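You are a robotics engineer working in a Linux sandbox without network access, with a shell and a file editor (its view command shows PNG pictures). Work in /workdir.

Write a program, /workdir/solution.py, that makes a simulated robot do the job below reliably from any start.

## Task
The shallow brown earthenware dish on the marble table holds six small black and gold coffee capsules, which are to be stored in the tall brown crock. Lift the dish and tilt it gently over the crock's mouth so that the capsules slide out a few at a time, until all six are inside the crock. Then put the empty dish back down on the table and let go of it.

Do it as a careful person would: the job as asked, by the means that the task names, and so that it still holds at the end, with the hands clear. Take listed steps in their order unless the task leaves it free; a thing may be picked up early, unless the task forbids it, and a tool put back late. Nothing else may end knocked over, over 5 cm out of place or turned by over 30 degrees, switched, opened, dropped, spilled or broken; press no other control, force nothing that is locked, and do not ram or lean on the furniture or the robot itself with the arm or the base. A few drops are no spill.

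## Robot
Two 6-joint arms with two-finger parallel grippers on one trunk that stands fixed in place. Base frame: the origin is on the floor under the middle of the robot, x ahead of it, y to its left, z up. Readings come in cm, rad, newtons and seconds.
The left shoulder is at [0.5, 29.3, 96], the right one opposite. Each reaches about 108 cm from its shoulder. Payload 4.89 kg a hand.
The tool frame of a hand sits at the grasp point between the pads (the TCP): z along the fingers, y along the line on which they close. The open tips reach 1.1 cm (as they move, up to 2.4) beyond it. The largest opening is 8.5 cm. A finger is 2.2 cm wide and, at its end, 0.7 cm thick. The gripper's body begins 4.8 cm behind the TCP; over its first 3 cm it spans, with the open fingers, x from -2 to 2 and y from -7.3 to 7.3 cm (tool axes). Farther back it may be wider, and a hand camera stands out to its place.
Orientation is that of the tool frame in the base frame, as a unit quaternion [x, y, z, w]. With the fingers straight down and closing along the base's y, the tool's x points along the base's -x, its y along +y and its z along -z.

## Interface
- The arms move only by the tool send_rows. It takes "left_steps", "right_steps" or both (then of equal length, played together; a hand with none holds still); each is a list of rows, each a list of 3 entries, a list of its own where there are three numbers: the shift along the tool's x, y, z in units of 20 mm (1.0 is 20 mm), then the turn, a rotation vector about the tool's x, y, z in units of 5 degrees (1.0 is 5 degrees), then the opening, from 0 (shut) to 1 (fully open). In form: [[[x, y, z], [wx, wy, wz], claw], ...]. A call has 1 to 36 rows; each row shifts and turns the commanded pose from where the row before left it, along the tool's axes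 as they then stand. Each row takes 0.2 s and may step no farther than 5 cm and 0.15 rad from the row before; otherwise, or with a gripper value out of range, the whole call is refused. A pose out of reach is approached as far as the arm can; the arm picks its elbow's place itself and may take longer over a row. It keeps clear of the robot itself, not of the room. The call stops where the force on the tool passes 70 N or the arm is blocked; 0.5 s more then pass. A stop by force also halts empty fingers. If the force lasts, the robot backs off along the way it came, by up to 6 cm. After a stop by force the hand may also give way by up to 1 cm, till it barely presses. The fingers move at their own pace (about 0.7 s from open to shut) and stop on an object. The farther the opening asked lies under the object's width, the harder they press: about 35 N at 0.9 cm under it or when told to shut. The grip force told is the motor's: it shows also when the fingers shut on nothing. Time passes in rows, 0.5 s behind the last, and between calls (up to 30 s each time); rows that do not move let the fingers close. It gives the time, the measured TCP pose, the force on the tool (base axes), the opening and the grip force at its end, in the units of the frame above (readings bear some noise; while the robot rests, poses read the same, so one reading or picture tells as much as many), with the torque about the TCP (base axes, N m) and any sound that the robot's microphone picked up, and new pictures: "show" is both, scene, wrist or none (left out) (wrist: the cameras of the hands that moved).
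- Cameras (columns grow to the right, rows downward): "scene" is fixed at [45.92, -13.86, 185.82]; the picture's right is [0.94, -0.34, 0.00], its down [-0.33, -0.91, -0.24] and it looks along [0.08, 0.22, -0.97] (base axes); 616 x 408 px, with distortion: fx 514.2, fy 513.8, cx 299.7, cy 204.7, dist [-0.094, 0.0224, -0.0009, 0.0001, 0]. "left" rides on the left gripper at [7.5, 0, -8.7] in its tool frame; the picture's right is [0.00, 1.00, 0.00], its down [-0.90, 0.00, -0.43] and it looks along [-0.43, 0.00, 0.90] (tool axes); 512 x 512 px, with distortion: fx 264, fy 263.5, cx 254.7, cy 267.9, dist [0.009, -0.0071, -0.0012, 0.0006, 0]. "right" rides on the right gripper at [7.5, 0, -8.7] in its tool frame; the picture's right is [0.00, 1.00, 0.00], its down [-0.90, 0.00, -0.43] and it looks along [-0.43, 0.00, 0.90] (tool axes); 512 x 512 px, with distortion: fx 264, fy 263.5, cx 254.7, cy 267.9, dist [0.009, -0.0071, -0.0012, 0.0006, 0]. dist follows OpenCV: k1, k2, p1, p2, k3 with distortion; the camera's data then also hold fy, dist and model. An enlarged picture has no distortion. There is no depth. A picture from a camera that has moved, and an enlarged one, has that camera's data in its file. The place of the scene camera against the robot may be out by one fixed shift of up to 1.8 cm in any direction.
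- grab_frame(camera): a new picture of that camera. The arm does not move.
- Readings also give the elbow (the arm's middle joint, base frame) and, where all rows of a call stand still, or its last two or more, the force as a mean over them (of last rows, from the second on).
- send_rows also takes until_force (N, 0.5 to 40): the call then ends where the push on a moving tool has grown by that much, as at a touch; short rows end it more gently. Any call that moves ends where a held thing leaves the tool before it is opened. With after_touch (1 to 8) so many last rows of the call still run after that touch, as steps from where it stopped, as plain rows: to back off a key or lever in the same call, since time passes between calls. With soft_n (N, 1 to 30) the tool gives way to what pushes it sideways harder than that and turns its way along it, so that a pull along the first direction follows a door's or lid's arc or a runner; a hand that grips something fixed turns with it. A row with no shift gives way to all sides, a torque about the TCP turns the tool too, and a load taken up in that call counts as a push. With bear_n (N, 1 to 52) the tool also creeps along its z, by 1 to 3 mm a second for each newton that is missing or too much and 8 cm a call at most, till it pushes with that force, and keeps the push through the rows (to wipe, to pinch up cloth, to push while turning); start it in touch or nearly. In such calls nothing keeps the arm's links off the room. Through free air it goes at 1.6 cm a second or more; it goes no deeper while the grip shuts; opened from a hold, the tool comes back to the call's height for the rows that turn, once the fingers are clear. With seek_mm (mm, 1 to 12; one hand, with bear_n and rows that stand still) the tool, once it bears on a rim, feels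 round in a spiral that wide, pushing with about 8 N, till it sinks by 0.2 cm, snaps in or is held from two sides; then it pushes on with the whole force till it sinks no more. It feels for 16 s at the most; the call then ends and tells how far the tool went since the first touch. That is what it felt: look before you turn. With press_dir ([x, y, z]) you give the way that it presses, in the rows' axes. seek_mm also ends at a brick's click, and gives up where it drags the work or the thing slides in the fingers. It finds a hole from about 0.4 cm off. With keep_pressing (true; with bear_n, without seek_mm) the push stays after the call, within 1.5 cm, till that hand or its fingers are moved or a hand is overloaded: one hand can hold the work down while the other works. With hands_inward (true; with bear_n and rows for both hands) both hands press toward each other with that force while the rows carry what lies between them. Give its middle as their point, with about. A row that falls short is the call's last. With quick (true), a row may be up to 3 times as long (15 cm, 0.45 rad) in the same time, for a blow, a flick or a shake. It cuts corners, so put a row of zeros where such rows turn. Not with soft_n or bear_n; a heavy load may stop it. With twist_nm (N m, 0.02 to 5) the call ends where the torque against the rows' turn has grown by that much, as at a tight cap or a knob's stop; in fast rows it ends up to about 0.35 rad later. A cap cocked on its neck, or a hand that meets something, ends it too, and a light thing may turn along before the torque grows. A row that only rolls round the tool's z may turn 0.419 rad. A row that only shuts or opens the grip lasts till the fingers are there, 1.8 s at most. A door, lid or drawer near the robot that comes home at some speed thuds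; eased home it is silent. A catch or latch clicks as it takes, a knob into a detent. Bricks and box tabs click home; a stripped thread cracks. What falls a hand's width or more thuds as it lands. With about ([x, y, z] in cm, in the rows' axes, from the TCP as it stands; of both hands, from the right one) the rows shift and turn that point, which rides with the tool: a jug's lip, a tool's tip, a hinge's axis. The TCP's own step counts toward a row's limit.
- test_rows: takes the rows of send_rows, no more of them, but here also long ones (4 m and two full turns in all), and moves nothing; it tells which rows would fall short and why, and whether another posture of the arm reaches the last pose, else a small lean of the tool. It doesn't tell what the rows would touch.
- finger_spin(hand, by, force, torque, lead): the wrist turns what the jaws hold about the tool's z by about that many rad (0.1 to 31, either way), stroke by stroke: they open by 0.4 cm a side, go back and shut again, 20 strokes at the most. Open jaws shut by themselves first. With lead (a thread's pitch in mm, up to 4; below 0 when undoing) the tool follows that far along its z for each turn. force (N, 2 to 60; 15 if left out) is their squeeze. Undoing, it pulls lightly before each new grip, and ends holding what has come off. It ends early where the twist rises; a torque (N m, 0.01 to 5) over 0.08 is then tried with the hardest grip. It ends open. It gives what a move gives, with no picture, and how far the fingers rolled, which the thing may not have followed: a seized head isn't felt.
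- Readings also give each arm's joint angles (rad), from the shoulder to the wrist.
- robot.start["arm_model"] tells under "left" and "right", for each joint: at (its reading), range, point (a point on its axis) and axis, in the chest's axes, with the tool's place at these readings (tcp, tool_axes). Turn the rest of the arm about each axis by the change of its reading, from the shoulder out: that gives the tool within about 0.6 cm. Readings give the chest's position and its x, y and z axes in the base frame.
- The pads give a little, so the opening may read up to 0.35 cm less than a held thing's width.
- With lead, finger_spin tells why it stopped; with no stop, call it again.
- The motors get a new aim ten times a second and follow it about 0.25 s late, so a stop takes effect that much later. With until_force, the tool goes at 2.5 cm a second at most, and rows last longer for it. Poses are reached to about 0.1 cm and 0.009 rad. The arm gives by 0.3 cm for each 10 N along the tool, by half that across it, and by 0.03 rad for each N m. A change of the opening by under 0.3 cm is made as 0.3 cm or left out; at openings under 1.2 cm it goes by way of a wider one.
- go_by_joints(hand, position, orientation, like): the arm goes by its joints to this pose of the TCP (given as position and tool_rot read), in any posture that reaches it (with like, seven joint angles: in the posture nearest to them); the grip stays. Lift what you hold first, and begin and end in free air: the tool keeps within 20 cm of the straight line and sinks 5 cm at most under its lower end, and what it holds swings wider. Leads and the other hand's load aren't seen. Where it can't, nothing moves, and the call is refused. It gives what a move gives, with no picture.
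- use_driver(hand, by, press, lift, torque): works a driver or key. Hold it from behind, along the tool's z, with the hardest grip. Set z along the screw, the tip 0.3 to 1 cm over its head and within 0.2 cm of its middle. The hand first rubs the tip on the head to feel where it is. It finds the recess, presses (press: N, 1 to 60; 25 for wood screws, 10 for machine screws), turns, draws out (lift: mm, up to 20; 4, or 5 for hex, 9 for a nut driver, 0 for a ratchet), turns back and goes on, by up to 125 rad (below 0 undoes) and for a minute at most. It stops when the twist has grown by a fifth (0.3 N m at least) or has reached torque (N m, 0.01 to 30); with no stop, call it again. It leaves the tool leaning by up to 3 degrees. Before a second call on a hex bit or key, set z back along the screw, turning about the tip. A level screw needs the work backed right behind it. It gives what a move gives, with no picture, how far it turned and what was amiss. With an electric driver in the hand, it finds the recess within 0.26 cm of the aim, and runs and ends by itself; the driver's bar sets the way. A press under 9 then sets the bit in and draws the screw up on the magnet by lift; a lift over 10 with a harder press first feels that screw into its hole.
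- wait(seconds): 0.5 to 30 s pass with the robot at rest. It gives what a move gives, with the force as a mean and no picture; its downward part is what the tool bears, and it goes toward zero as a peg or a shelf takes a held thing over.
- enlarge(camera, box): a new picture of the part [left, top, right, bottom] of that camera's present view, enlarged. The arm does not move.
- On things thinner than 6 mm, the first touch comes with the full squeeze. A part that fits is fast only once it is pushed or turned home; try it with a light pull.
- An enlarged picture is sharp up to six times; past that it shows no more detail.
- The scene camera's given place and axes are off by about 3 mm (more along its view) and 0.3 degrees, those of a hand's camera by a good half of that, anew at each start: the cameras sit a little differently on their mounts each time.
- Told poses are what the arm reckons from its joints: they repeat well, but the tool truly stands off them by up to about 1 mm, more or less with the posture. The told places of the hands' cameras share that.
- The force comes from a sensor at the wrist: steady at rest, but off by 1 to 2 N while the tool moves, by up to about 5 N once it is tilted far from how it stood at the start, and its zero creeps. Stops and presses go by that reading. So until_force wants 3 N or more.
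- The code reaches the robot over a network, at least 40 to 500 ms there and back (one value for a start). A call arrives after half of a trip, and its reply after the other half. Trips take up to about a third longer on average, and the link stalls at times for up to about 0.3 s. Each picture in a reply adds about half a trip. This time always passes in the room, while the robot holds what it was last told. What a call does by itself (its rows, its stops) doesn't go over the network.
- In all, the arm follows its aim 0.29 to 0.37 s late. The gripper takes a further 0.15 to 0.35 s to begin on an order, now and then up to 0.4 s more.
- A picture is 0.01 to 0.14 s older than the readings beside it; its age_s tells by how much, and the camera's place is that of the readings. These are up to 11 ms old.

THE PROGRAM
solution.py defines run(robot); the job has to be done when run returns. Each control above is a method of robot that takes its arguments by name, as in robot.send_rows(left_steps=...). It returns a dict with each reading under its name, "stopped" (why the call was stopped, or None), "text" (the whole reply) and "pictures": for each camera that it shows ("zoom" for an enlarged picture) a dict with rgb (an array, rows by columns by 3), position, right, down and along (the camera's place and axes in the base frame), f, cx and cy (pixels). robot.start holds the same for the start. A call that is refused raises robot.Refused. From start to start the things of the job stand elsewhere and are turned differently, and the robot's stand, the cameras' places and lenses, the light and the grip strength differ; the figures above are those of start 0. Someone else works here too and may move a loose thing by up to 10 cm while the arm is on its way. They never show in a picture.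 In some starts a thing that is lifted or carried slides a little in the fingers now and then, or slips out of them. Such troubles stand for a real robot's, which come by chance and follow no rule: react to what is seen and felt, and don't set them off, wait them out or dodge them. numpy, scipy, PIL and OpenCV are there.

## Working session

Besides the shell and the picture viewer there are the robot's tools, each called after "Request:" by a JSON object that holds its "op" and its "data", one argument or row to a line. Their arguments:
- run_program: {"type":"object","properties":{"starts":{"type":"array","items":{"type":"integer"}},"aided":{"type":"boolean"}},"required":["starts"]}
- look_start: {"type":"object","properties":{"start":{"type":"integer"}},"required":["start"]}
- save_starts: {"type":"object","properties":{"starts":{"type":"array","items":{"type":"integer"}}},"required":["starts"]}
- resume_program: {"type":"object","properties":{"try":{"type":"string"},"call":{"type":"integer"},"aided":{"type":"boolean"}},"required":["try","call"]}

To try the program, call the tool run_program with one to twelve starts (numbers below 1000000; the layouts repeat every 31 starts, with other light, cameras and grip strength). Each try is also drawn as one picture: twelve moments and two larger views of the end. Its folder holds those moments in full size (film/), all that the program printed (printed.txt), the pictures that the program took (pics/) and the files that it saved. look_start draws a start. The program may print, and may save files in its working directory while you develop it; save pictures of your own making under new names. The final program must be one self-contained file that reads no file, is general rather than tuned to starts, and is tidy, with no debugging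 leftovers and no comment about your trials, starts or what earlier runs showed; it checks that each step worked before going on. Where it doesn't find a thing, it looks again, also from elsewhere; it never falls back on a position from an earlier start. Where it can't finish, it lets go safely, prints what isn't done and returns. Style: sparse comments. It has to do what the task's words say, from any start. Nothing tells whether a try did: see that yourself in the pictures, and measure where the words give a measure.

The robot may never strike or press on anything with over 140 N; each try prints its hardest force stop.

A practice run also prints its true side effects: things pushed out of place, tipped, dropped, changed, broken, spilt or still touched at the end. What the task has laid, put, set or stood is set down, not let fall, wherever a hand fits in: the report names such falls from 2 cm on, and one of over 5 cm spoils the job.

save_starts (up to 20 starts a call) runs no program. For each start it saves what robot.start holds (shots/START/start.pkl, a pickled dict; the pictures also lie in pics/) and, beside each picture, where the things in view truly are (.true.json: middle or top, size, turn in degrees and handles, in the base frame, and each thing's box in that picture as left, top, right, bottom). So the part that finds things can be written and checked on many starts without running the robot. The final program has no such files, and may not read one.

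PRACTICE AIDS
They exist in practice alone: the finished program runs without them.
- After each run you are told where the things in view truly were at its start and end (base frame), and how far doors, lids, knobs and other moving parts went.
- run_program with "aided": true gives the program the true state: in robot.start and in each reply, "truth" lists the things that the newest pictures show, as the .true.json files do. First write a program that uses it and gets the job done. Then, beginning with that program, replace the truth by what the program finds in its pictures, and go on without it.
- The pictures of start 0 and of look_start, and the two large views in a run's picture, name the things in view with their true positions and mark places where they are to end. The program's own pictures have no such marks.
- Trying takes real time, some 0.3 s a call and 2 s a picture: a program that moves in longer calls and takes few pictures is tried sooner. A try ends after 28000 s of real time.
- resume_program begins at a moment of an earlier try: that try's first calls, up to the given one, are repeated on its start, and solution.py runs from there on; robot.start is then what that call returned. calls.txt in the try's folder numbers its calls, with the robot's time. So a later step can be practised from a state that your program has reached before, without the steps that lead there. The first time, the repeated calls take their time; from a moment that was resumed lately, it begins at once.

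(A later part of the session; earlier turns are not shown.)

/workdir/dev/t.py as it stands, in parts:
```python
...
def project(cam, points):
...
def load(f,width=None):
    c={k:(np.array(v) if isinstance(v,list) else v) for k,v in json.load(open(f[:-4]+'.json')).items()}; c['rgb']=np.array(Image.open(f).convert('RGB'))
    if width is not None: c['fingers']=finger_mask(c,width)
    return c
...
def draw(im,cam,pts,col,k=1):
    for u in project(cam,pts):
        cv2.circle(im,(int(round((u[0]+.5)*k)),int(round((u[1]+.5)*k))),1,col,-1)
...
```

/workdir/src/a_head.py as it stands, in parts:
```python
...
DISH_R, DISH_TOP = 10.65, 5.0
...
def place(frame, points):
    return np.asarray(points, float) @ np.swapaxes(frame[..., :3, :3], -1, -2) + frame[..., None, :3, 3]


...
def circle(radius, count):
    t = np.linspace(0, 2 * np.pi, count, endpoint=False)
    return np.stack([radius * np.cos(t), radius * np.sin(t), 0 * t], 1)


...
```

```bash
cd /workdir; cat dev/hooks.py dev/truthroom.py dev/wsum.py dev/t26.py dev/t27.py dev/go.sh dev/e4.py; python3 dev/wsum.py runs/020_start*
```

```text
import pickle,time
np.set_printoptions(precision=2,suppress=True,linewidth=220,legacy='1.25')
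LAST={}; REC=[]
def log(*a):
    with open('log.txt','a') as f: print(*a,file=f)
def G(n): return [t for t in LAST['r'].get('truth',[]) if n in t['name']]
def note(tag,cam=None):
    job=LAST['job']; s='%5.1f %s'%(LAST.get('t',0),tag); a=job.arm; g=job.grip
    s+=' g%.0f w%.2f F%s'%(LAST['q'][a.name+'_gripper_force'],a.width,np.array(LAST['q'][a.name+'_wrist_force']))
    if G('dish'):
        d=G('dish')[0]
        if g is not None:
            D=g.dish(); c=D[:3,3]-2.15*D[:3,2]; sh,sp=apart(g.hold,g.first_hold)
            s+=' sup%.2f slip%.1f/%.0f err%s tilt %.0f/%d'%(g.support,sh,np.degrees(sp),c-d['centre'],np.degrees(np.arccos(min(1,D[2,2]))),d['tilt'])
            s+=' inhand%s'%place(np.linalg.inv(a.tool),[d['centre']])[0].round(1)
        else: s+=' dish%s t%d'%(d['centre'],d['tilt'])
    if G('crock') and len(job.trail)>1:
        C=np.array(G('crock')[0]['centre']); P=[np.array(t['centre'])-C-[0,0,10.1] for t in G('capsule')]
        s+=' in %d/%d'%(sum(np.hypot(*p[:2])<8.5 and p[2]<-5 for p in P),len(P))
    log(s)
    if cam is not None: REC.append((tag,cam,a.tool.copy(),None if g is None else g.hold.copy(),LAST['r'].get('truth'),a.width))
class Spy:
    def __init__(s,robot): s._r=robot; s.start=robot.start; s.Refused=robot.Refused; LAST['r']=LAST['q']=robot.start
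    def __getattr__(s,n):
        f=getattr(s._r,n)
        def call(**k):
            r=f(**k); LAST['t']=r.get('time',LAST.get('t',0))
            if r.get('truth'): LAST['r']=r
            if 'left_wrist_force' in r: LAST['q']=r
            if r.get('pictures'): LAST['cam']=list(r['pictures'].values())[0]; LAST['camname']=list(r['pictures'])[0]; LAST[LAST['camname']]=LAST['cam']
            if r.get('stopped'): log('   STOPPED',r['stopped'])
            for l in r['text'].split('\n'):
                if l.startswith('heard'): log('   ',l)
            return r
        return call
def _wrap(cls,name,before=None,after=None):
    f=getattr(cls,name)
    def g(self,*a,**k):
        if before: before(self,*a)
        r=f(self,*a,**k)
        if after: after(self,r)
        return r
    setattr(cls,name,g)
_wrap(Job,'__init__',after=lambda s,r:LAST.update(job=s))
def _tracked(s,r):
    job=LAST['job']; cam=dict(LAST[s.arm.name],fingers=finger_mask(LAST[s.arm.name],s.arm.width))
    if EXTRA: cam['scene']=dict(job.scene()); cam['idle']=job.other().picture(); cam['mouth']=job.places['crock']
    note('track',cam)
_wrap(Grip,'update',after=_tracked); EXTRA=False
_wrap(Job,'take',after=lambda s,r:note('shut'))
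_wrap(Job,'let_go',before=lambda s:note('open'),after=lambda s,r:note('free'))
_wrap(Job,'put_back',before=lambda s:log('put_back'))
_locate=locate
def locate(cam,kind,around,span):
    r=_locate(cam,kind,around,span); rough,score=find_round(cam,kind,around,span); fr,sup,_=fit_outline(cam,kind,pose(rough),[.5,.5,0,0,0,0])
    log('%5.1f locate'%LAST.get('t',0),LAST['camname'],kind,'score %.2f sup %.2f'%(score,sup),'NONE' if r is None else '',(fr[:3,3]-G(kind)[0]['centre'])[:2] if G(kind) else fr[:3,3]); return r
_holds=holds_capsules
def holds_capsules(cam,dish):
    r=_holds(cam,dish); log('      holds',r); return r
_plan=plan_grip
def plan_grip(arms,centre,mouth,room,failed):
    t0=time.process_time(); arm,home,hold=_plan(arms,centre,mouth,room,failed); s='plan %s g%.0f'%(arm.name,np.degrees(np.arctan2(home[1,0],home[0,0]))%360)
    s+=' '+str([(a,b) for a in(-1,1) for b in range(-20,21,10) if np.allclose(grip_frame(a,b),hold)])
    if G('dish'):
        tr=Room.__new__(Room); pts=true_cloud(G('dish')); tops=np.zeros(Room.SHAPE[:2]); c=np.round(pts-Room.ORIGIN).astype(int); np.maximum.at(tops,(c[:,0],c[:,1]),c[:,2])
        tr.field=ndimage.distance_transform_edt(~((np.arange(56)<=tops[...,None])&(tops[...,None]>0)))
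        h=np.hstack([place(home@hold,Arm.HAND[:,:3]),Arm.HAND[:,3:]])
        s+=' rel%.0f gap seen %.1f true %.1f'%((np.degrees(np.arctan2(home[1,0],home[0,0]))-G('dish')[0]['yaw']+180)%360,room.gap(h),tr.gap(h))
    log(s,'%.1fs'%(time.process_time()-t0)); return arm,home,hold
_jp=judge_pours
def judge_pours(arm,joints,*a):
    r=_jp(arm,joints,*a)
    if LAST['job'].grip: log('pour',np.ravel(r))
    return r
_run=run
def run(robot):
    try: _run(Spy(robot))
    finally: pickle.dump(REC,open('rec.pkl','wb'))
def true_cloud(T):
    d=[t for t in T if 'dish' in t['name']][0]; R=turn(UP,d['yaw']-180); c=level(d['centre']); P=[]
    for x,y,r,top in((17.2,-6.7,6.3,88),(17.2,-6.7,4.5,93),(17.2,-6.7,3,101.1),(4.5,-24.7,7,82.4),(-2.8,17.8,3.4,85.8),(14.3,12.8,4.3,82.8),(4,30.3,5.2,83),(24.5,-13.2,3.6,89.2),(29,-3,5,85)):
        for rr in np.arange(0.5,r+.01,.5)[::-1]: P.append(c+(circle(rr,50)+[x,y,top])@R.T)
    return np.vstack(P)
def true_sides(T,n=36):
    d=[t for t in T if 'dish' in t['name']][0]; a=(np.arange(n)*360/n-(d['yaw']-180)+135+180)%360-180
    return np.where(np.abs(a)<=35,0,100.)
import sys,re,numpy as np
for d in sys.argv[1:]:
    L=open(d+'/log.txt').read().split('\n'); print('==',d.split('/')[-1],end=' ')
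    print(' | '.join(l for l in L if l.startswith(('plan','pour'))))
    tr=[l for l in L if ' track ' in l or ' shut ' in l]
    W=[]
    for l in tr:
        w=re.search(r' w([\d.]+)',l)[1]
        if not W or abs(float(W[-1][0])-float(w))>.05: W.append((w,l.split()[0]))
    E=np.array([[float(x) for x in re.search(r'err\[(.*?)\]',l)[1].split()] for l in tr if 'err' in l] or [[0,0,0]])
    T=[(int(a)-int(b)) for l in tr for a,b in re.findall(r'tilt (\d+)/(\d+)',l)] or [0]
    S=[float(x) for l in tr for x in re.findall(r'sup([\d.]+)',l)] or [0]
    I=[f'{t}:{n}' for l in tr for t,n in re.findall(r'tilt (\d+)/.* in (\d)/',l)]; J=[i for k,i in enumerate(I) if k and i[-1]!=I[k-1][-1]]
    loc=[(l.split()[2][0]+l.split()[3][0]+l.split()[5][1:]+('!' if 'NONE' in l else '')) for l in L if ' locate ' in l]
    print('    g',re.search(r' g(\d+)',tr[0])[1] if tr else '-',' '.join(f'{w}@{float(t):.0f}' for w,t in W),'| err %.1f tilt %d sup %.2f'%(np.linalg.norm(E,axis=1).max(),max(T,key=abs),min(S)),'| in',' '.join(J),'| stops',sum('STOPPED' in l for l in L),'|',' '.join(loc))
from multiprocessing import Pool
cv2.setNumThreads(1)
PAR=dict(NARROW=[0,0.03,0.0,2.5,2,1.5],GROW=[0,0.2,2.5,15,8,5],FIRST=[0,0.15,0.2,3,3,4],WIDES=[[0,0.1,0.8,10,6,4]],DROP=0.8,GAIN=0.01,WGAIN=0.01)
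class FA:
    def picture(s): return s.cam
class G2(Grip):
    def __init__(self, arm, planned):
        self.arm, self.hold, self.width, self.support = arm, planned, arm.width, 0
        self.refit(self.inner() * (arm.width / 2 - 0.35) - self.pinch()[1], FIRST, 0)
    def refit(self, shift, spread, least_gain):
        cam, tool = self.arm.picture(), self.arm.tool @ pose([0, shift, 0])
        old, joint = tool @ np.linalg.inv(self.hold), tool @ pose(self.pinch())
        new, support, before = fit_outline(cam, 'dish', old, spread, joint); s0=support
        if support < DROP * self.support:
            for W in WIDES:
                wider = fit_outline(cam, 'dish', old, np.maximum(W,spread), joint)
                if wider[1] > support + WGAIN: new, support = wider[:2]
        self.hold = np.linalg.inv(new if support >= before + least_gain else old) @ self.arm.tool
        self.width, self.support = self.arm.width, support
    def update(self):
        change = self.arm.width - self.width
        self.refit(self.inner() * change / 2, np.clip(abs(change) - 0.06, 0, 0.4) * np.array(GROW) + NARROW, GAIN)
def one(a):
    (d,sn,P),par=a; globals().update(par)
    R=[r for r in pickle.load(open(d+'/rec.pkl','rb')) if r[0]!='watch']
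    if not R: return
    L=open(d+'/log.txt').read(); m=re.search(r'plan \w+ \(array\(\[(.*?)\]',L)
    if m: _,side,slant=map(int,m[1].split(','))
    else: side,slant=map(int,re.findall(r'plan \w+ g\d+ \[\((.*?)\)',L)[-1].split(','))
    arm=FA(); g=None; E=[]
    for tag,cam,tool,old,T,w in R:
        arm.cam,arm.tool,arm.width=cam,tool,w
        if g is None: g=G2(arm,grip_frame(side,slant))
        else: g.update()
        D=g.dish(); t=[t for t in T if 'dish' in t['name']][0]; e=(D[:3,3]-2.15*D[:3,2]-t['centre'])
        E.append((np.linalg.norm(e),np.degrees(np.arccos(min(1,D[2,2])))-t['tilt'],g.support))
    return d[5:].replace('_start','/'),np.array(E)
HARD=('010/10','012/18','019/18','019/44','019/24')
def ev(show=False,only=None,**k):
    RR=[r for r in runs(('009','010','012','015','019')) if only is None or r[0][5:].replace('_start','/') in only]
    with Pool(2) as p: O=[o for o in p.map(one,[(r,{**PAR,**k}) for r in RR],1) if o]
    A=np.vstack([E for sn,E in O if sn not in HARD] or [[0,0,0]])
    print(k,'err %.2f p95 %.2f max %.2f'%(A[:,0].mean(),np.percentile(A[:,0],95),A[:,0].max()),'tilt sd %.1f'%A[:,1].std(),'hard',[E[:,0].mean().round(2) for sn,E in O if sn in HARD],flush=True)
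    if show:
        for sn,E in O:
            if E[:,0].max()>.7: print('  ',sn,E[:,0].round(1),E[:,2].round(2))
ev(True,HARD)
ev(True,HARD,WIDES=[[0,.03,.1,1.5,12,1],[0,0.1,0.8,10,6,4]],DROP=.95)
ev(False,HARD,WIDES=[[0,.03,.1,1.5,12,1]],DROP=.95)
ev(False,HARD,WIDES=[],NARROW=[0,.03,0,2,8,1.5])
ev(False,HARD,WIDES=[],NARROW=[0,.03,0.1,2.5,5,1.5])
ev(False,HARD,WIDES=[[0,.05,.3,3,12,3]],DROP=9)
cd /workdir; cat src/a_head.py src/b_vision.py src/c_arm.py src/d_plan.py dev/truthroom.py dev/data.py $@ > dev/t.py; python3 dev/t.py

EXTRA=True
== 020_start10 plan right g235 [(-1, 0)] rel235 gap seen 5.2 true 4.7 4.3s | pour [ 0.2  -0.69 90.  ]
    g 26 1.15@49 1.41@51 1.09@98 0.99@104 0.90@167 | err 0.3 tilt -1 sup 0.48 | in 69:1 83:6 97:5 105:2 | stops 1 | rd.54 rc.79 rd.32 sc.31 sc.82 sc.51 sc.82 rd.34
== 020_start14 plan right g235 [(-1, 0)] rel235 gap seen 5.6 true 4.9 4.0s | pour [ 0.2  -0.81 90.  ]
    g 21 1.12@45 1.04@48 1.12@104 1.04@134 | err 0.6 tilt -1 sup 0.49 | in 62:1 83:3 89:6 | stops 1 | rd.50 rc.86 rd.27 sc.17! lc.64 sc.44 sc.78 rd.32
== 020_start18 plan right g230 [(-1, 20)] rel230 gap seen 3.5 true 2.9 4.0s | pour [  0.28 188.66 270.  ]
    g 27 0.99@50 0.92@68 0.80@75 0.69@119 0.60@127 0.52@192 0.64@208 | err 5.1 tilt 5 sup 0.31 | in 83:2 97:4 101:3 103:2 | stops 2 | rd.47 rc.82 rd.26 sc.71 sc.80 sc.51 sc.80 rd.35
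== 020_start24 plan right g255 [(-1, 0)] rel210 gap seen 10.9 true 12.0 4.8s | plan right g255 [(-1, 0)] rel216 gap seen 11.1 true 10.3 5.5s | pour [  0.49 -20.31  90.  ]
    g 42 1.20@57 1.47@65 1.12@125 0.99@240 | err 0.5 tilt -1 sup 0.44 | in 69:2 87:6 105:4 | stops 2 | ld.42 lc.80 rd.31 rd.44 rc.85 rd.26 sc.13! lc.47 sc.45 sc.81 rd.28
== 020_start3 plan left g255 [(-1, -10)] rel255 gap seen 2.9 true 2.9 3.9s | pour [ 0.25 59.99 90.  ]
    g 20 1.08@44 0.96@107 1.05@112 1.15@116 1.21@120 1.36@124 1.61@127 1.08@132 0.93@137 | err 1.1 tilt -3 sup 0.39 | in 62:1 76:6 83:5 79:6 | stops 7 | ld.54 lc.86 ld.36 sc.67 sc.83 sc.39 sc.83 ld.33
== 020_start44 plan right g230 [(-1, 20)] rel50 gap seen 0.5 true -0.5 1.6s | pour [  2.74 128.29 270.  ]
    g 25 0.99@53 | err 0.3 tilt -1 sup 0.44 | in 69:1 90:3 | stops 1 | ld.58 lc.84 rd.43 sc.20! lc.12! sc.74 sc.84 rd.35
```

```bash
cd /workdir; for s in 18 3 44; do echo == $s; cat runs/020_start$s/log.txt | cut -c1-190; done; cat dev/data.py
```

```text
== 18
 11.1 locate right dish score 0.47 sup 0.60  [-0.32 -0.39]
      holds True
 20.6 locate right crock score 0.82 sup 0.86  [-0.11 -0.12]
plan right g230 [(-1, 20)] rel230 gap seen 3.5 true 2.9 4.0s
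 41.6 locate right dish score 0.26 sup 0.45  [-0.5  -0.48]
 50.4 shut g27 w0.99 F[-0.7  0.5  3.5] sup0.47 slip0.0/0 err[-0.1  -0.02  0.  ] tilt 2/2 inhand[-1.6  7.7  5.8]
 53.5 track g26 w0.99 F[-1.5  0.5 -5.4] sup0.45 slip0.0/0 err[-0.16 -0.06 -0.07] tilt 1/1 inhand[-1.6  7.7  5.9]
 60.9 track g26 w0.99 F[-1.5  0.7 -5.6] sup0.46 slip0.0/0 err[-0.15 -0.09  0.02] tilt 0/1 inhand[-1.6  7.7  5.9]
 68.2 track g27 w0.92 F[-1.5  0.2 -5.1] sup0.50 slip0.0/1 err[-0.21 -0.3   0.21] tilt 1/3 inhand[-1.6  7.9  6. ]
pour [  0.28 188.66 270.  ]
 75.2 track g27 w0.80 F[-0.9 -0.6 -5.3] sup0.44 slip0.0/3 err[-0.03 -0.63  0.34] tilt 2/5 inhand[-1.6  8.2  6. ] in 0/6
 75.2 locate scene crock score 0.71 sup 0.70  [-0.35  0.17]
 75.2 locate scene crock score 0.80 sup 0.81  [-0.44  0.06]
 83.7 track g26 w0.80 F[-0.5 -1.5 -5.3] sup0.42 slip0.0/3 err[ 0.26 -0.49  0.45] tilt 0/2 inhand[-1.6  8.2  6. ] in 0/6
 83.7 locate scene crock score 0.51 sup 0.59  [-0.62  0.21]
 83.7 locate scene crock score 0.80 sup 0.81  [-0.44  0.06]
 92.2 track g26 w0.80 F[-0.7 -0.4 -5. ] sup0.45 slip0.0/3 err[ 0.08 -0.5   0.49] tilt 20/20 inhand[-1.6  8.1  6. ] in 0/6
 98.7 track g27 w0.80 F[-1.   0.3 -5.1] sup0.45 slip0.0/3 err[-0.11 -0.53  0.4 ] tilt 35/35 inhand[-1.6  8.1  6.1] in 0/6
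104.1 track g27 w0.80 F[-1.6  0.7 -4.9] sup0.45 slip0.0/3 err[-0.18 -0.61  0.36] tilt 45/45 inhand[-1.6  8.2  6. ] in 0/6
109.5 track g27 w0.80 F[-1.9  1.  -4.7] sup0.48 slip0.0/4 err[-0.13 -0.6   0.39] tilt 54/55 inhand[-1.5  8.3  6. ] in 0/6
114.2 track g27 w0.80 F[-2.   1.8 -4.9] sup0.48 slip0.1/5 err[-0.23 -0.62  0.28] tilt 61/60 inhand[-1.3  8.3  6. ] in 0/6
119.2 track g27 w0.69 F[-2.3  1.9 -5.1] sup0.44 slip1.0/15 err[-0.06 -0.29 -0.02] tilt 60/59 inhand[-0.4  8.6  5.9] in 0/6
126.6 track g26 w0.60 F[-2.9  2.4 -5. ] sup0.39 slip1.1/20 err[-0.02 -0.29 -0.08] tilt 71/69 inhand[-0.   8.7  5.7] in 0/6
    heard: thud, thud
132.9 track g27 w0.60 F[-3.1  2.4 -4.6] sup0.40 slip1.1/21 err[ 0.01 -0.25 -0.05] tilt 83/82 inhand[0.  8.7 5.6] in 2/5
137.8 track g26 w0.60 F[-3.5  2.4 -4.5] sup0.41 slip1.1/21 err[-0.02 -0.34 -0.11] tilt 89/89 inhand[0.  8.8 5.7] in 2/5
   STOPPED stopped in row 8 (right hand): the force on the tool changed by as much as was asked; the commanded pose now lies on the row's line, as far along as the tool got
    heard: thud, thud, thud
143.3 track g26 w0.64 F[-4.   2.2 -4.9] sup0.33 slip1.9/26 err[0.74 0.56 1.87] tilt 92/87 inhand[1.6 8.8 5.2] in 2/2
149.7 track g27 w0.64 F[-4.1  2.1 -5.1] sup0.33 slip1.9/26 err[0.57 0.4  1.96] tilt 97/92 inhand[1.5 8.9 5.2] in 4/4
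154.6 track g27 w0.64 F[-4.6  2.1 -5.5] sup0.34 slip1.9/26 err[0.43 0.5  1.8 ] tilt 101/96 inhand[1.5 8.8 5.2] in 3/3
159.9 track g26 w0.64 F[-4.1  2.2 -5.1] sup0.34 slip1.9/26 err[0.45 0.45 1.87] tilt 102/97 inhand[1.5 8.9 5.2] in 3/3
165.4 track g27 w0.64 F[-4.3  2.3 -5.8] sup0.34 slip1.9/26 err[0.48 0.42 1.87] tilt 103/98 inhand[1.4 8.9 5.1] in 2/2
      holds False
put_back
169.4 track g27 w0.64 F[-4.1  2.1 -5.6] sup0.33 slip1.9/26 err[0.48 0.42 1.87] tilt 103/98 inhand[1.4 8.9 5.1]
175.6 track g27 w0.64 F[-3.9  2.3 -5.3] sup0.38 slip4.1/37 err[4.69 1.91 0.31] tilt 66/70 inhand[1.7 8.8 5.3]
181.2 track g27 w0.64 F[-3.3  2.2 -4.8] sup0.35 slip4.1/36 err[ 2.95  1.77 -1.32] tilt 38/41 inhand[1.6 8.8 5.5]
186.6 track g27 w0.60 F[-1.9  1.1 -4.3] sup0.31 slip4.1/36 err[ 1.95  1.57 -2.43] tilt 10/13 inhand[1.2 8.7 5.8]
191.8 track g25 w0.52 F[-0.7 -0.4 -5. ] sup0.35 slip3.4/37 err[ 0.1   0.88 -0.97] tilt 20/20 inhand[1.3 8.8 5.7]
200.1 track g25 w0.52 F[-1.4  0.3 -5. ] sup0.36 slip3.4/37 err[ 0.43  0.82 -1.01] tilt 37/37 inhand[1.2 8.9 5.7]
208.1 track g27 w0.64 F[-1.1  0.3 -4.1] sup0.38 slip3.5/31 err[ 0.21  0.57 -0.67] tilt 20/20 inhand[1.  8.3 7.2]
215.1 track g27 w0.64 F[-1.6  0.4 -4.4] sup0.36 slip3.5/32 err[ 0.24  0.63 -0.65] tilt 20/20 inhand[1.  8.2 7.2]
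   STOPPED stopped in row 10 (right hand): the force on the tool changed by as much as was asked; the commanded pose now lies on the row's line, as far along as the tool got
220.1 open g25 w0.52 F[-1.6  0.6 -3. ] sup0.36 slip3.5/32 err[-0.03  0.68 -1.56] tilt 20/21 inhand[0.8 8.8 6.5]
229.8 free g0 w2.39 F[-1.6  0.5 -1.2] dish[64.2, -5.1, 76.9] t0
232.9 locate right dish score 0.35 sup 0.67  [-0.18 -0.52]
      holds False
== 3
 10.0 locate left dish score 0.54 sup 0.69  [-0.25 -0.04]
      holds True
 16.3 locate left crock score 0.86 sup 0.86  [-0.05  0.2 ]
plan left g255 [(-1, -10)] rel255 gap seen 2.9 true 2.9 3.9s
 36.1 locate left dish score 0.36 sup 0.63  [ 0.09 -0.01]
 43.8 shut g20 w1.08 F[-0.1 -0.3  3.9] sup0.50 slip0.0/0 err[ 0.25  0.29 -0.25] tilt 0/0 inhand[1.2 7.4 6. ]
 46.4 track g20 w1.08 F[ 0.  -0.4 -3.8] sup0.48 slip0.0/0 err[ 0.19  0.25 -0.22] tilt 0/0 inhand[1.1 7.4 6.1]
 52.1 track g21 w1.08 F[ 0.   0.  -3.9] sup0.45 slip0.0/0 err[ 0.28  0.31 -0.17] tilt 0/0 inhand[1.2 7.4 6. ]
 58.0 track g20 w1.08 F[ 0.2  0.  -4.1] sup0.45 slip0.0/0 err[ 0.19  0.35 -0.18] tilt 0/0 inhand[1.1 7.3 6.1]
pour [ 0.25 59.99 90.  ]
 64.7 track g20 w1.08 F[-0.6 -0.4 -4.3] sup0.47 slip0.0/0 err[ 0.01  0.4  -0.22] tilt 0/0 inhand[1.2 7.3 6. ] in 0/6
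 64.7 locate scene crock score 0.67 sup 0.69  [ 0.78 -0.05]
 64.7 locate scene crock score 0.83 sup 0.89  [ 0.79 -0.11]
 71.9 track g20 w1.08 F[-1.   0.3 -5.3] sup0.49 slip0.0/1 err[-0.18  0.37 -0.16] tilt 0/0 inhand[1.2 7.3 6.1] in 0/6
 71.9 locate scene crock score 0.39 sup 0.61  [ 0.8  -0.02]
 71.9 locate scene crock score 0.83 sup 0.89  [ 0.79 -0.11]
 78.3 track g21 w1.08 F[-1.5  0.5 -6.6] sup0.49 slip0.0/1 err[-0.25  0.22 -0.26] tilt 20/20 inhand[0.9 7.4 6.1] in 0/6
 83.2 track g20 w1.12 F[-1.1 -0.1 -6.4] sup0.46 slip0.1/2 err[-0.24  0.14 -0.18] tilt 35/35 inhand[0.8 7.4 6.2] in 0/6
 86.9 track g20 w1.08 F[-1.5 -0.1 -7.2] sup0.44 slip0.1/3 err[-0.24  0.18 -0.33] tilt 44/45 inhand[0.7 7.4 6.1] in 0/6
 90.8 track g21 w1.05 F[-1.8  0.3 -7.8] sup0.47 slip0.1/3 err[-0.33  0.04 -0.15] tilt 55/55 inhand[0.5 7.5 6. ] in 0/6
    heard: thud
 93.9 track g21 w1.05 F[-1.3  0.2 -7.9] sup0.47 slip0.1/3 err[-0.3  -0.01 -0.19] tilt 62/62 inhand[0.6 7.5 6.1] in 1/6
 97.2 track g21 w1.05 F[-1.2  0.8 -8.4] sup0.46 slip0.1/3 err[-0.29  0.05 -0.26] tilt 69/69 inhand[0.6 7.5 6.1] in 1/6
100.5 track g21 w1.05 F[-1.3  0.5 -8.5] sup0.47 slip0.1/4 err[-0.41  0.05 -0.31] tilt 76/76 inhand[0.7 7.5 5.9] in 6/6
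103.8 track g21 w1.05 F[-1.5  0.4 -8. ] sup0.45 slip0.1/4 err[-0.33 -0.04 -0.32] tilt 82/83 inhand[0.6 7.5 6. ] in 6/6
107.1 track g20 w0.96 F[-1.2  0.7 -8.5] sup0.52 slip0.3/10 err[-0.26 -0.   -0.03] tilt 83/83 inhand[-0.   7.7  5.9] in 5/5
112.2 track g21 w1.05 F[-2.3  1.3 -8.5] sup0.55 slip0.8/25 err[-0.57 -0.11  0.03] tilt 86/86 inhand[-2.2  7.9  5.5] in 5/5
   STOPPED stopped in row 10 (left hand): the force on the tool changed by as much as was asked; the commanded pose now lies on the row's line, as far along as the tool got
115.9 track g21 w1.15 F[-0.6  1.2 -9.4] sup0.45 slip0.9/36 err[-0.71  0.05  0.19] tilt 80/81 inhand[-3.9  7.9  4.6] in 5/5
   STOPPED stopped in row 8 (left hand): the force on the tool changed by as much as was asked; the commanded pose now lies on the row's line, as far along as the tool got
120.2 track g20 w1.21 F[  1.6  -0.9 -10.8] sup0.44 slip1.0/42 err[-0.74  0.03  0.29] tilt 79/80 inhand[-4.7  7.9  4.1] in 5/5
   STOPPED stopped in row 3 (left hand): the force on the tool changed by as much as was asked; the commanded pose now lies on the row's line, as far along as the tool got
123.5 track g21 w1.36 F[ -0.7   1.7 -11.1] sup0.42 slip1.1/44 err[-0.99  0.13  0.26] tilt 79/82 inhand[-5.3  7.5  3.8] in 6/6
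   STOPPED stopped in row 3 (left hand): the force on the tool changed by as much as was asked; the commanded pose now lies on the row's line, as far along as the tool got
127.0 track g21 w1.61 F[  4.2  -1.3 -11.8] sup0.39 slip1.1/46 err[-1.03  0.23  0.14] tilt 82/85 inhand[-5.9  7.1  3.8] in 6/6
put_back
127.0 track g21 w1.61 F[  4.2  -1.3 -11.8] sup0.40 slip1.1/46 err[-1.03  0.23  0.14] tilt 82/85 inhand[-5.9  7.1  3.8]
132.5 track g21 w1.08 F[-0.9  1.3 -8.1] sup0.48 slip1.2/54 err[-0.79 -0.05 -0.39] tilt 37/37 inhand[-5.2  7.7  3.5]
136.7 track g21 w0.93 F[-1.1  1.  -7. ] sup0.50 slip1.2/52 err[-0.7  -0.1  -0.58] tilt 7/8 inhand[-4.4  7.9  4.2]
140.6 track g21 w0.93 F[-1.6  0.8 -5.9] sup0.44 slip1.2/53 err[-0.49  0.28 -0.61] tilt 29/29 inhand[-4.3  7.8  4.3]
148.7 track g21 w0.93 F[-0.3  0.2 -3.4] sup0.48 slip1.2/52 err[ 0.26  0.5  -0.61] tilt 46/46 inhand[-4.2  7.8  4.4]
155.6 track g21 w0.93 F[-0.5  0.  -3.2] sup0.50 slip1.2/52 err[ 0.08  0.51 -0.61] tilt 37/36 inhand[-4.2  7.9  4.4]
161.3 track g20 w0.93 F[-0.8 -0.4 -3.4] sup0.51 slip1.2/52 err[ 0.14  0.53 -0.68] tilt 36/36 inhand[-4.1  7.9  4.4]
   STOPPED stopped in row 7 (left hand): the force on the tool changed by as much as was asked; the commanded pose now lies on the row's line, as far along as the tool got
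   STOPPED stopped in row 7 (left hand): the force on the tool changed by as much as was asked; the commanded pose now lies on the row's line, as far along as the tool got
   STOPPED stopped in row 10 (left hand): the force on the tool changed by as much as was asked; the commanded pose now lies on the row's line, as far along as the tool got
168.9 open g21 w1.12 F[0.9 0.  1.7] sup0.51 slip1.2/52 err[-0.41  1.02 -0.87] tilt 36/20 inhand[-4.8  7.8  4. ]
178.2 free g0 w2.36 F[-0.5  0.3  0.7] dish[73.6, 2.1, 76.9] t0
181.1 locate left dish score 0.33 sup 0.71  [-0.3   0.14]
      holds False
== 44
 10.9 locate left dish score 0.58 sup 0.68  [ 0.01 -0.22]
      holds True
 18.9 locate left crock score 0.84 sup 0.85  [-0.1  -0.23]
plan right g230 [(-1, 20)] rel50 gap seen 0.5 true -0.5 1.6s
 44.1 locate right dish score 0.43 sup 0.56  [ 0.09 -0.1 ]
 52.6 shut g25 w0.99 F[-0.4  0.4  2.2] sup0.55 slip0.0/0 err[ 0.12  0.02 -0.08] tilt 2/2 inhand[-1.4  7.6  5.9]
 55.9 track g25 w0.99 F[-1.   0.2 -4.9] sup0.53 slip0.0/0 err[ 0.2  -0.   -0.08] tilt 0/0 inhand[-1.3  7.5  5.9]
 62.8 track g24 w0.99 F[-1.   0.1 -5.1] sup0.55 slip0.0/0 err[ 0.13  0.01 -0.13] tilt 0/0 inhand[-1.4  7.6  5.9]
 70.0 track g25 w0.99 F[-0.5  0.4 -4.8] sup0.51 slip0.0/0 err[ 0.18 -0.07 -0.08] tilt 0/0 inhand[-1.3  7.5  6. ]
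pour [  2.74 128.29 270.  ]
 80.2 track g25 w0.99 F[-1.1  0.3 -4.5] sup0.52 slip0.0/0 err[ 0.06 -0.07 -0.1 ] tilt 0/0 inhand[-1.4  7.6  6. ] in 0/6
 80.2 locate scene crock score 0.20 sup 0.37 NONE [-6.56  0.09]
 80.2 locate left crock score 0.12 sup 0.51 NONE [-1.36 -7.74]
 92.0 track g25 w0.99 F[-1.2  0.5 -4.7] sup0.49 slip0.0/0 err[ 0.02 -0.05 -0.17] tilt 0/1 inhand[-1.4  7.6  5.9] in 0/6
 92.0 locate scene crock score 0.74 sup 0.71  [ 0.1  -0.83]
 92.0 locate scene crock score 0.84 sup 0.87  [ 0.03 -0.68]
100.1 track g25 w0.99 F[-0.1  0.6 -4.9] sup0.49 slip0.0/2 err[-0.03  0.1  -0.16] tilt 21/20 inhand[-1.3  7.6  6. ] in 0/6
105.9 track g25 w0.99 F[ 0.4  0.6 -4. ] sup0.47 slip0.0/2 err[ 0.    0.02 -0.17] tilt 35/34 inhand[-1.3  7.6  5.9] in 0/6
111.2 track g25 w0.99 F[ 0.4  0.6 -4.2] sup0.47 slip0.0/2 err[ 0.01  0.   -0.16] tilt 45/44 inhand[-1.3  7.6  6. ] in 0/6
116.3 track g25 w0.99 F[ 0.8  1.  -4.3] sup0.48 slip0.1/1 err[ 0.09 -0.04 -0.04] tilt 54/55 inhand[-1.3  7.6  6. ] in 0/6
120.9 track g24 w0.99 F[ 0.6  0.8 -4.4] sup0.50 slip0.0/1 err[ 0.13 -0.07  0.04] tilt 62/62 inhand[-1.2  7.6  5.9] in 0/6
125.4 track g25 w0.99 F[ 0.7  0.8 -4.3] sup0.44 slip0.0/1 err[ 0.11 -0.13 -0.1 ] tilt 69/70 inhand[-1.3  7.7  5.9] in 1/6
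130.0 track g24 w0.99 F[ 1.4  0.8 -3.5] sup0.44 slip0.0/3 err[ 0.16 -0.05 -0.25] tilt 77/76 inhand[-1.3  7.7  5.8] in 1/6
134.6 track g25 w0.99 F[ 0.8  1.  -3.9] sup0.46 slip0.0/3 err[ 0.19 -0.13 -0.23] tilt 83/83 inhand[-1.2  7.7  5.8] in 1/6
    heard: thud, thud, thud
139.0 track g25 w0.99 F[ 1.2  0.7 -3.3] sup0.50 slip0.0/3 err[ 0.22 -0.03 -0.23] tilt 90/89 inhand[-1.3  7.6  5.8] in 3/3
143.4 track g25 w0.99 F[ 1.3  0.9 -3.7] sup0.48 slip0.0/3 err[ 0.13 -0.09 -0.24] tilt 97/96 inhand[-1.3  7.7  5.9] in 3/3
148.1 track g25 w0.99 F[ 1.8  1.3 -3.6] sup0.47 slip0.1/3 err[ 0.26 -0.13 -0.15] tilt 105/104 inhand[-1.3  7.7  5.7] in 3/3
      holds False
put_back
152.1 track g25 w0.99 F[ 1.6  1.5 -3.6] sup0.47 slip0.1/3 err[ 0.27 -0.13 -0.16] tilt 105/104 inhand[-1.3  7.7  5.7]
158.3 track g25 w0.99 F[ 1.   1.  -3.5] sup0.53 slip0.0/1 err[ 0.14 -0.11  0.01] tilt 77/78 inhand[-1.2  7.7  5.9]
163.6 track g25 w0.99 F[ 0.5  1.4 -3.6] sup0.47 slip0.0/3 err[ 0.03  0.01 -0.2 ] tilt 47/47 inhand[-1.2  7.6  6. ]
168.8 track g24 w0.99 F[-1.   0.2 -3.6] sup0.48 slip0.0/2 err[-0.06  0.13 -0.15] tilt 16/15 inhand[-1.3  7.6  5.9]
180.6 track g25 w0.99 F[-0.4  0.  -4.1] sup0.50 slip0.0/1 err[ 0.08 -0.1  -0.03] tilt 0/0 inhand[-1.3  7.6  6.1]
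187.7 track g25 w0.99 F[-0.6  0.  -3.7] sup0.53 slip0.0/1 err[ 0.11 -0.01 -0.07] tilt 0/0 inhand[-1.3  7.5  6. ]
194.5 track g25 w0.99 F[-1.   0.1 -4.1] sup0.48 slip0.0/1 err[ 0.16 -0.04 -0.14] tilt 0/0 inhand[-1.2  7.6  5.9]
   STOPPED stopped in row 15 (right hand): the force on the tool changed by as much as was asked; the commanded pose now lies on the row's line, as far along as the tool got
200.3 open g25 w0.99 F[-0.5 -0.1 -1.5] sup0.48 slip0.0/1 err[ 0.13  0.02 -0.11] tilt 0/0 inhand[-1.3  7.5  5.9]
209.9 free g0 w2.37 F[-1.2  0.4 -0.7] dish[76.1, 6.9, 76.9] t0
213.0 locate right dish score 0.35 sup 0.69  [ 0.05 -0.18]
      holds False
import pickle,json,glob,time,os,re
from PIL import Image
np.set_printoptions(precision=2,suppress=True,linewidth=200,legacy='1.25')
def load(f,width=None):
    c={k:(np.array(v) if isinstance(v,list) else v) for k,v in json.load(open(f[:-4]+'.json')).items()}; c['rgb']=np.array(Image.open(f).convert('RGB'))
    if width is not None: c['fingers']=finger_mask(c,width)
    return c
def truth(sn):
    return json.load(open(f'shots/{sn if sn<40 else sn%31}/pics/000_scene.true.json'))['things']
def runs(pat=('009','010','012')):
    out=[]
    for p in pat:
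        for d in sorted(glob.glob(f'runs/{p}_start*'),key=lambda d:int(d.split('start')[1])):
            P=[f for f in sorted(glob.glob(d+'/pics/*.png')) if '/000_' not in f]
            out.append((d,int(d.split('start')[1]),P))
    return out
def draw(im,cam,pts,col,k=1):
    for u in project(cam,pts):
        cv2.circle(im,(int(round((u[0]+.5)*k)),int(round((u[1]+.5)*k))),1,col,-1)
```

```bash
cd /workdir; cat > dev/t28.py <<'EOF'
import sys
R=pickle.load(open('runs/020_start18/rec.pkl','rb'))
print(len(R))
ims=[]
for i in (10,12,15,16,21,22,23,25):
    tag,cam,tool,hold,T,w=R[i]; D=tool@np.linalg.inv(hold)
    row=[]
    for c in (cam,cam['scene'],cam['idle']):
        im=c['rgb'].copy(); draw(im,c,place(D,circle(DISH_R,60)),(0,255,0))
        if c is cam['scene']:
            u=project(c,D[:3,3]).astype(int); im=cv2.copyMakeBorder(im,120,120,120,120,cv2.BORDER_CONSTANT)[u[1]:u[1]+240,u[0]:u[0]+240]
        elif c is cam['idle']:
            u=project(c,D[:3,3]).astype(int); im=cv2.copyMakeBorder(im,120,120,120,120,cv2.BORDER_CONSTANT)[u[1]+30:u[1]+210,u[0]+30:u[0]+210]
        row.append(cv2.resize(im,(250,250),interpolation=cv2.INTER_AREA))
    ims.append(np.hstack(row))
Image.fromarray(np.vstack([np.hstack(ims[i:i+2]) for i in range(0,8,2)])).save('dev/a.png')
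EOF
sh dev/go.sh dev/t28.py
```

```text
27
```

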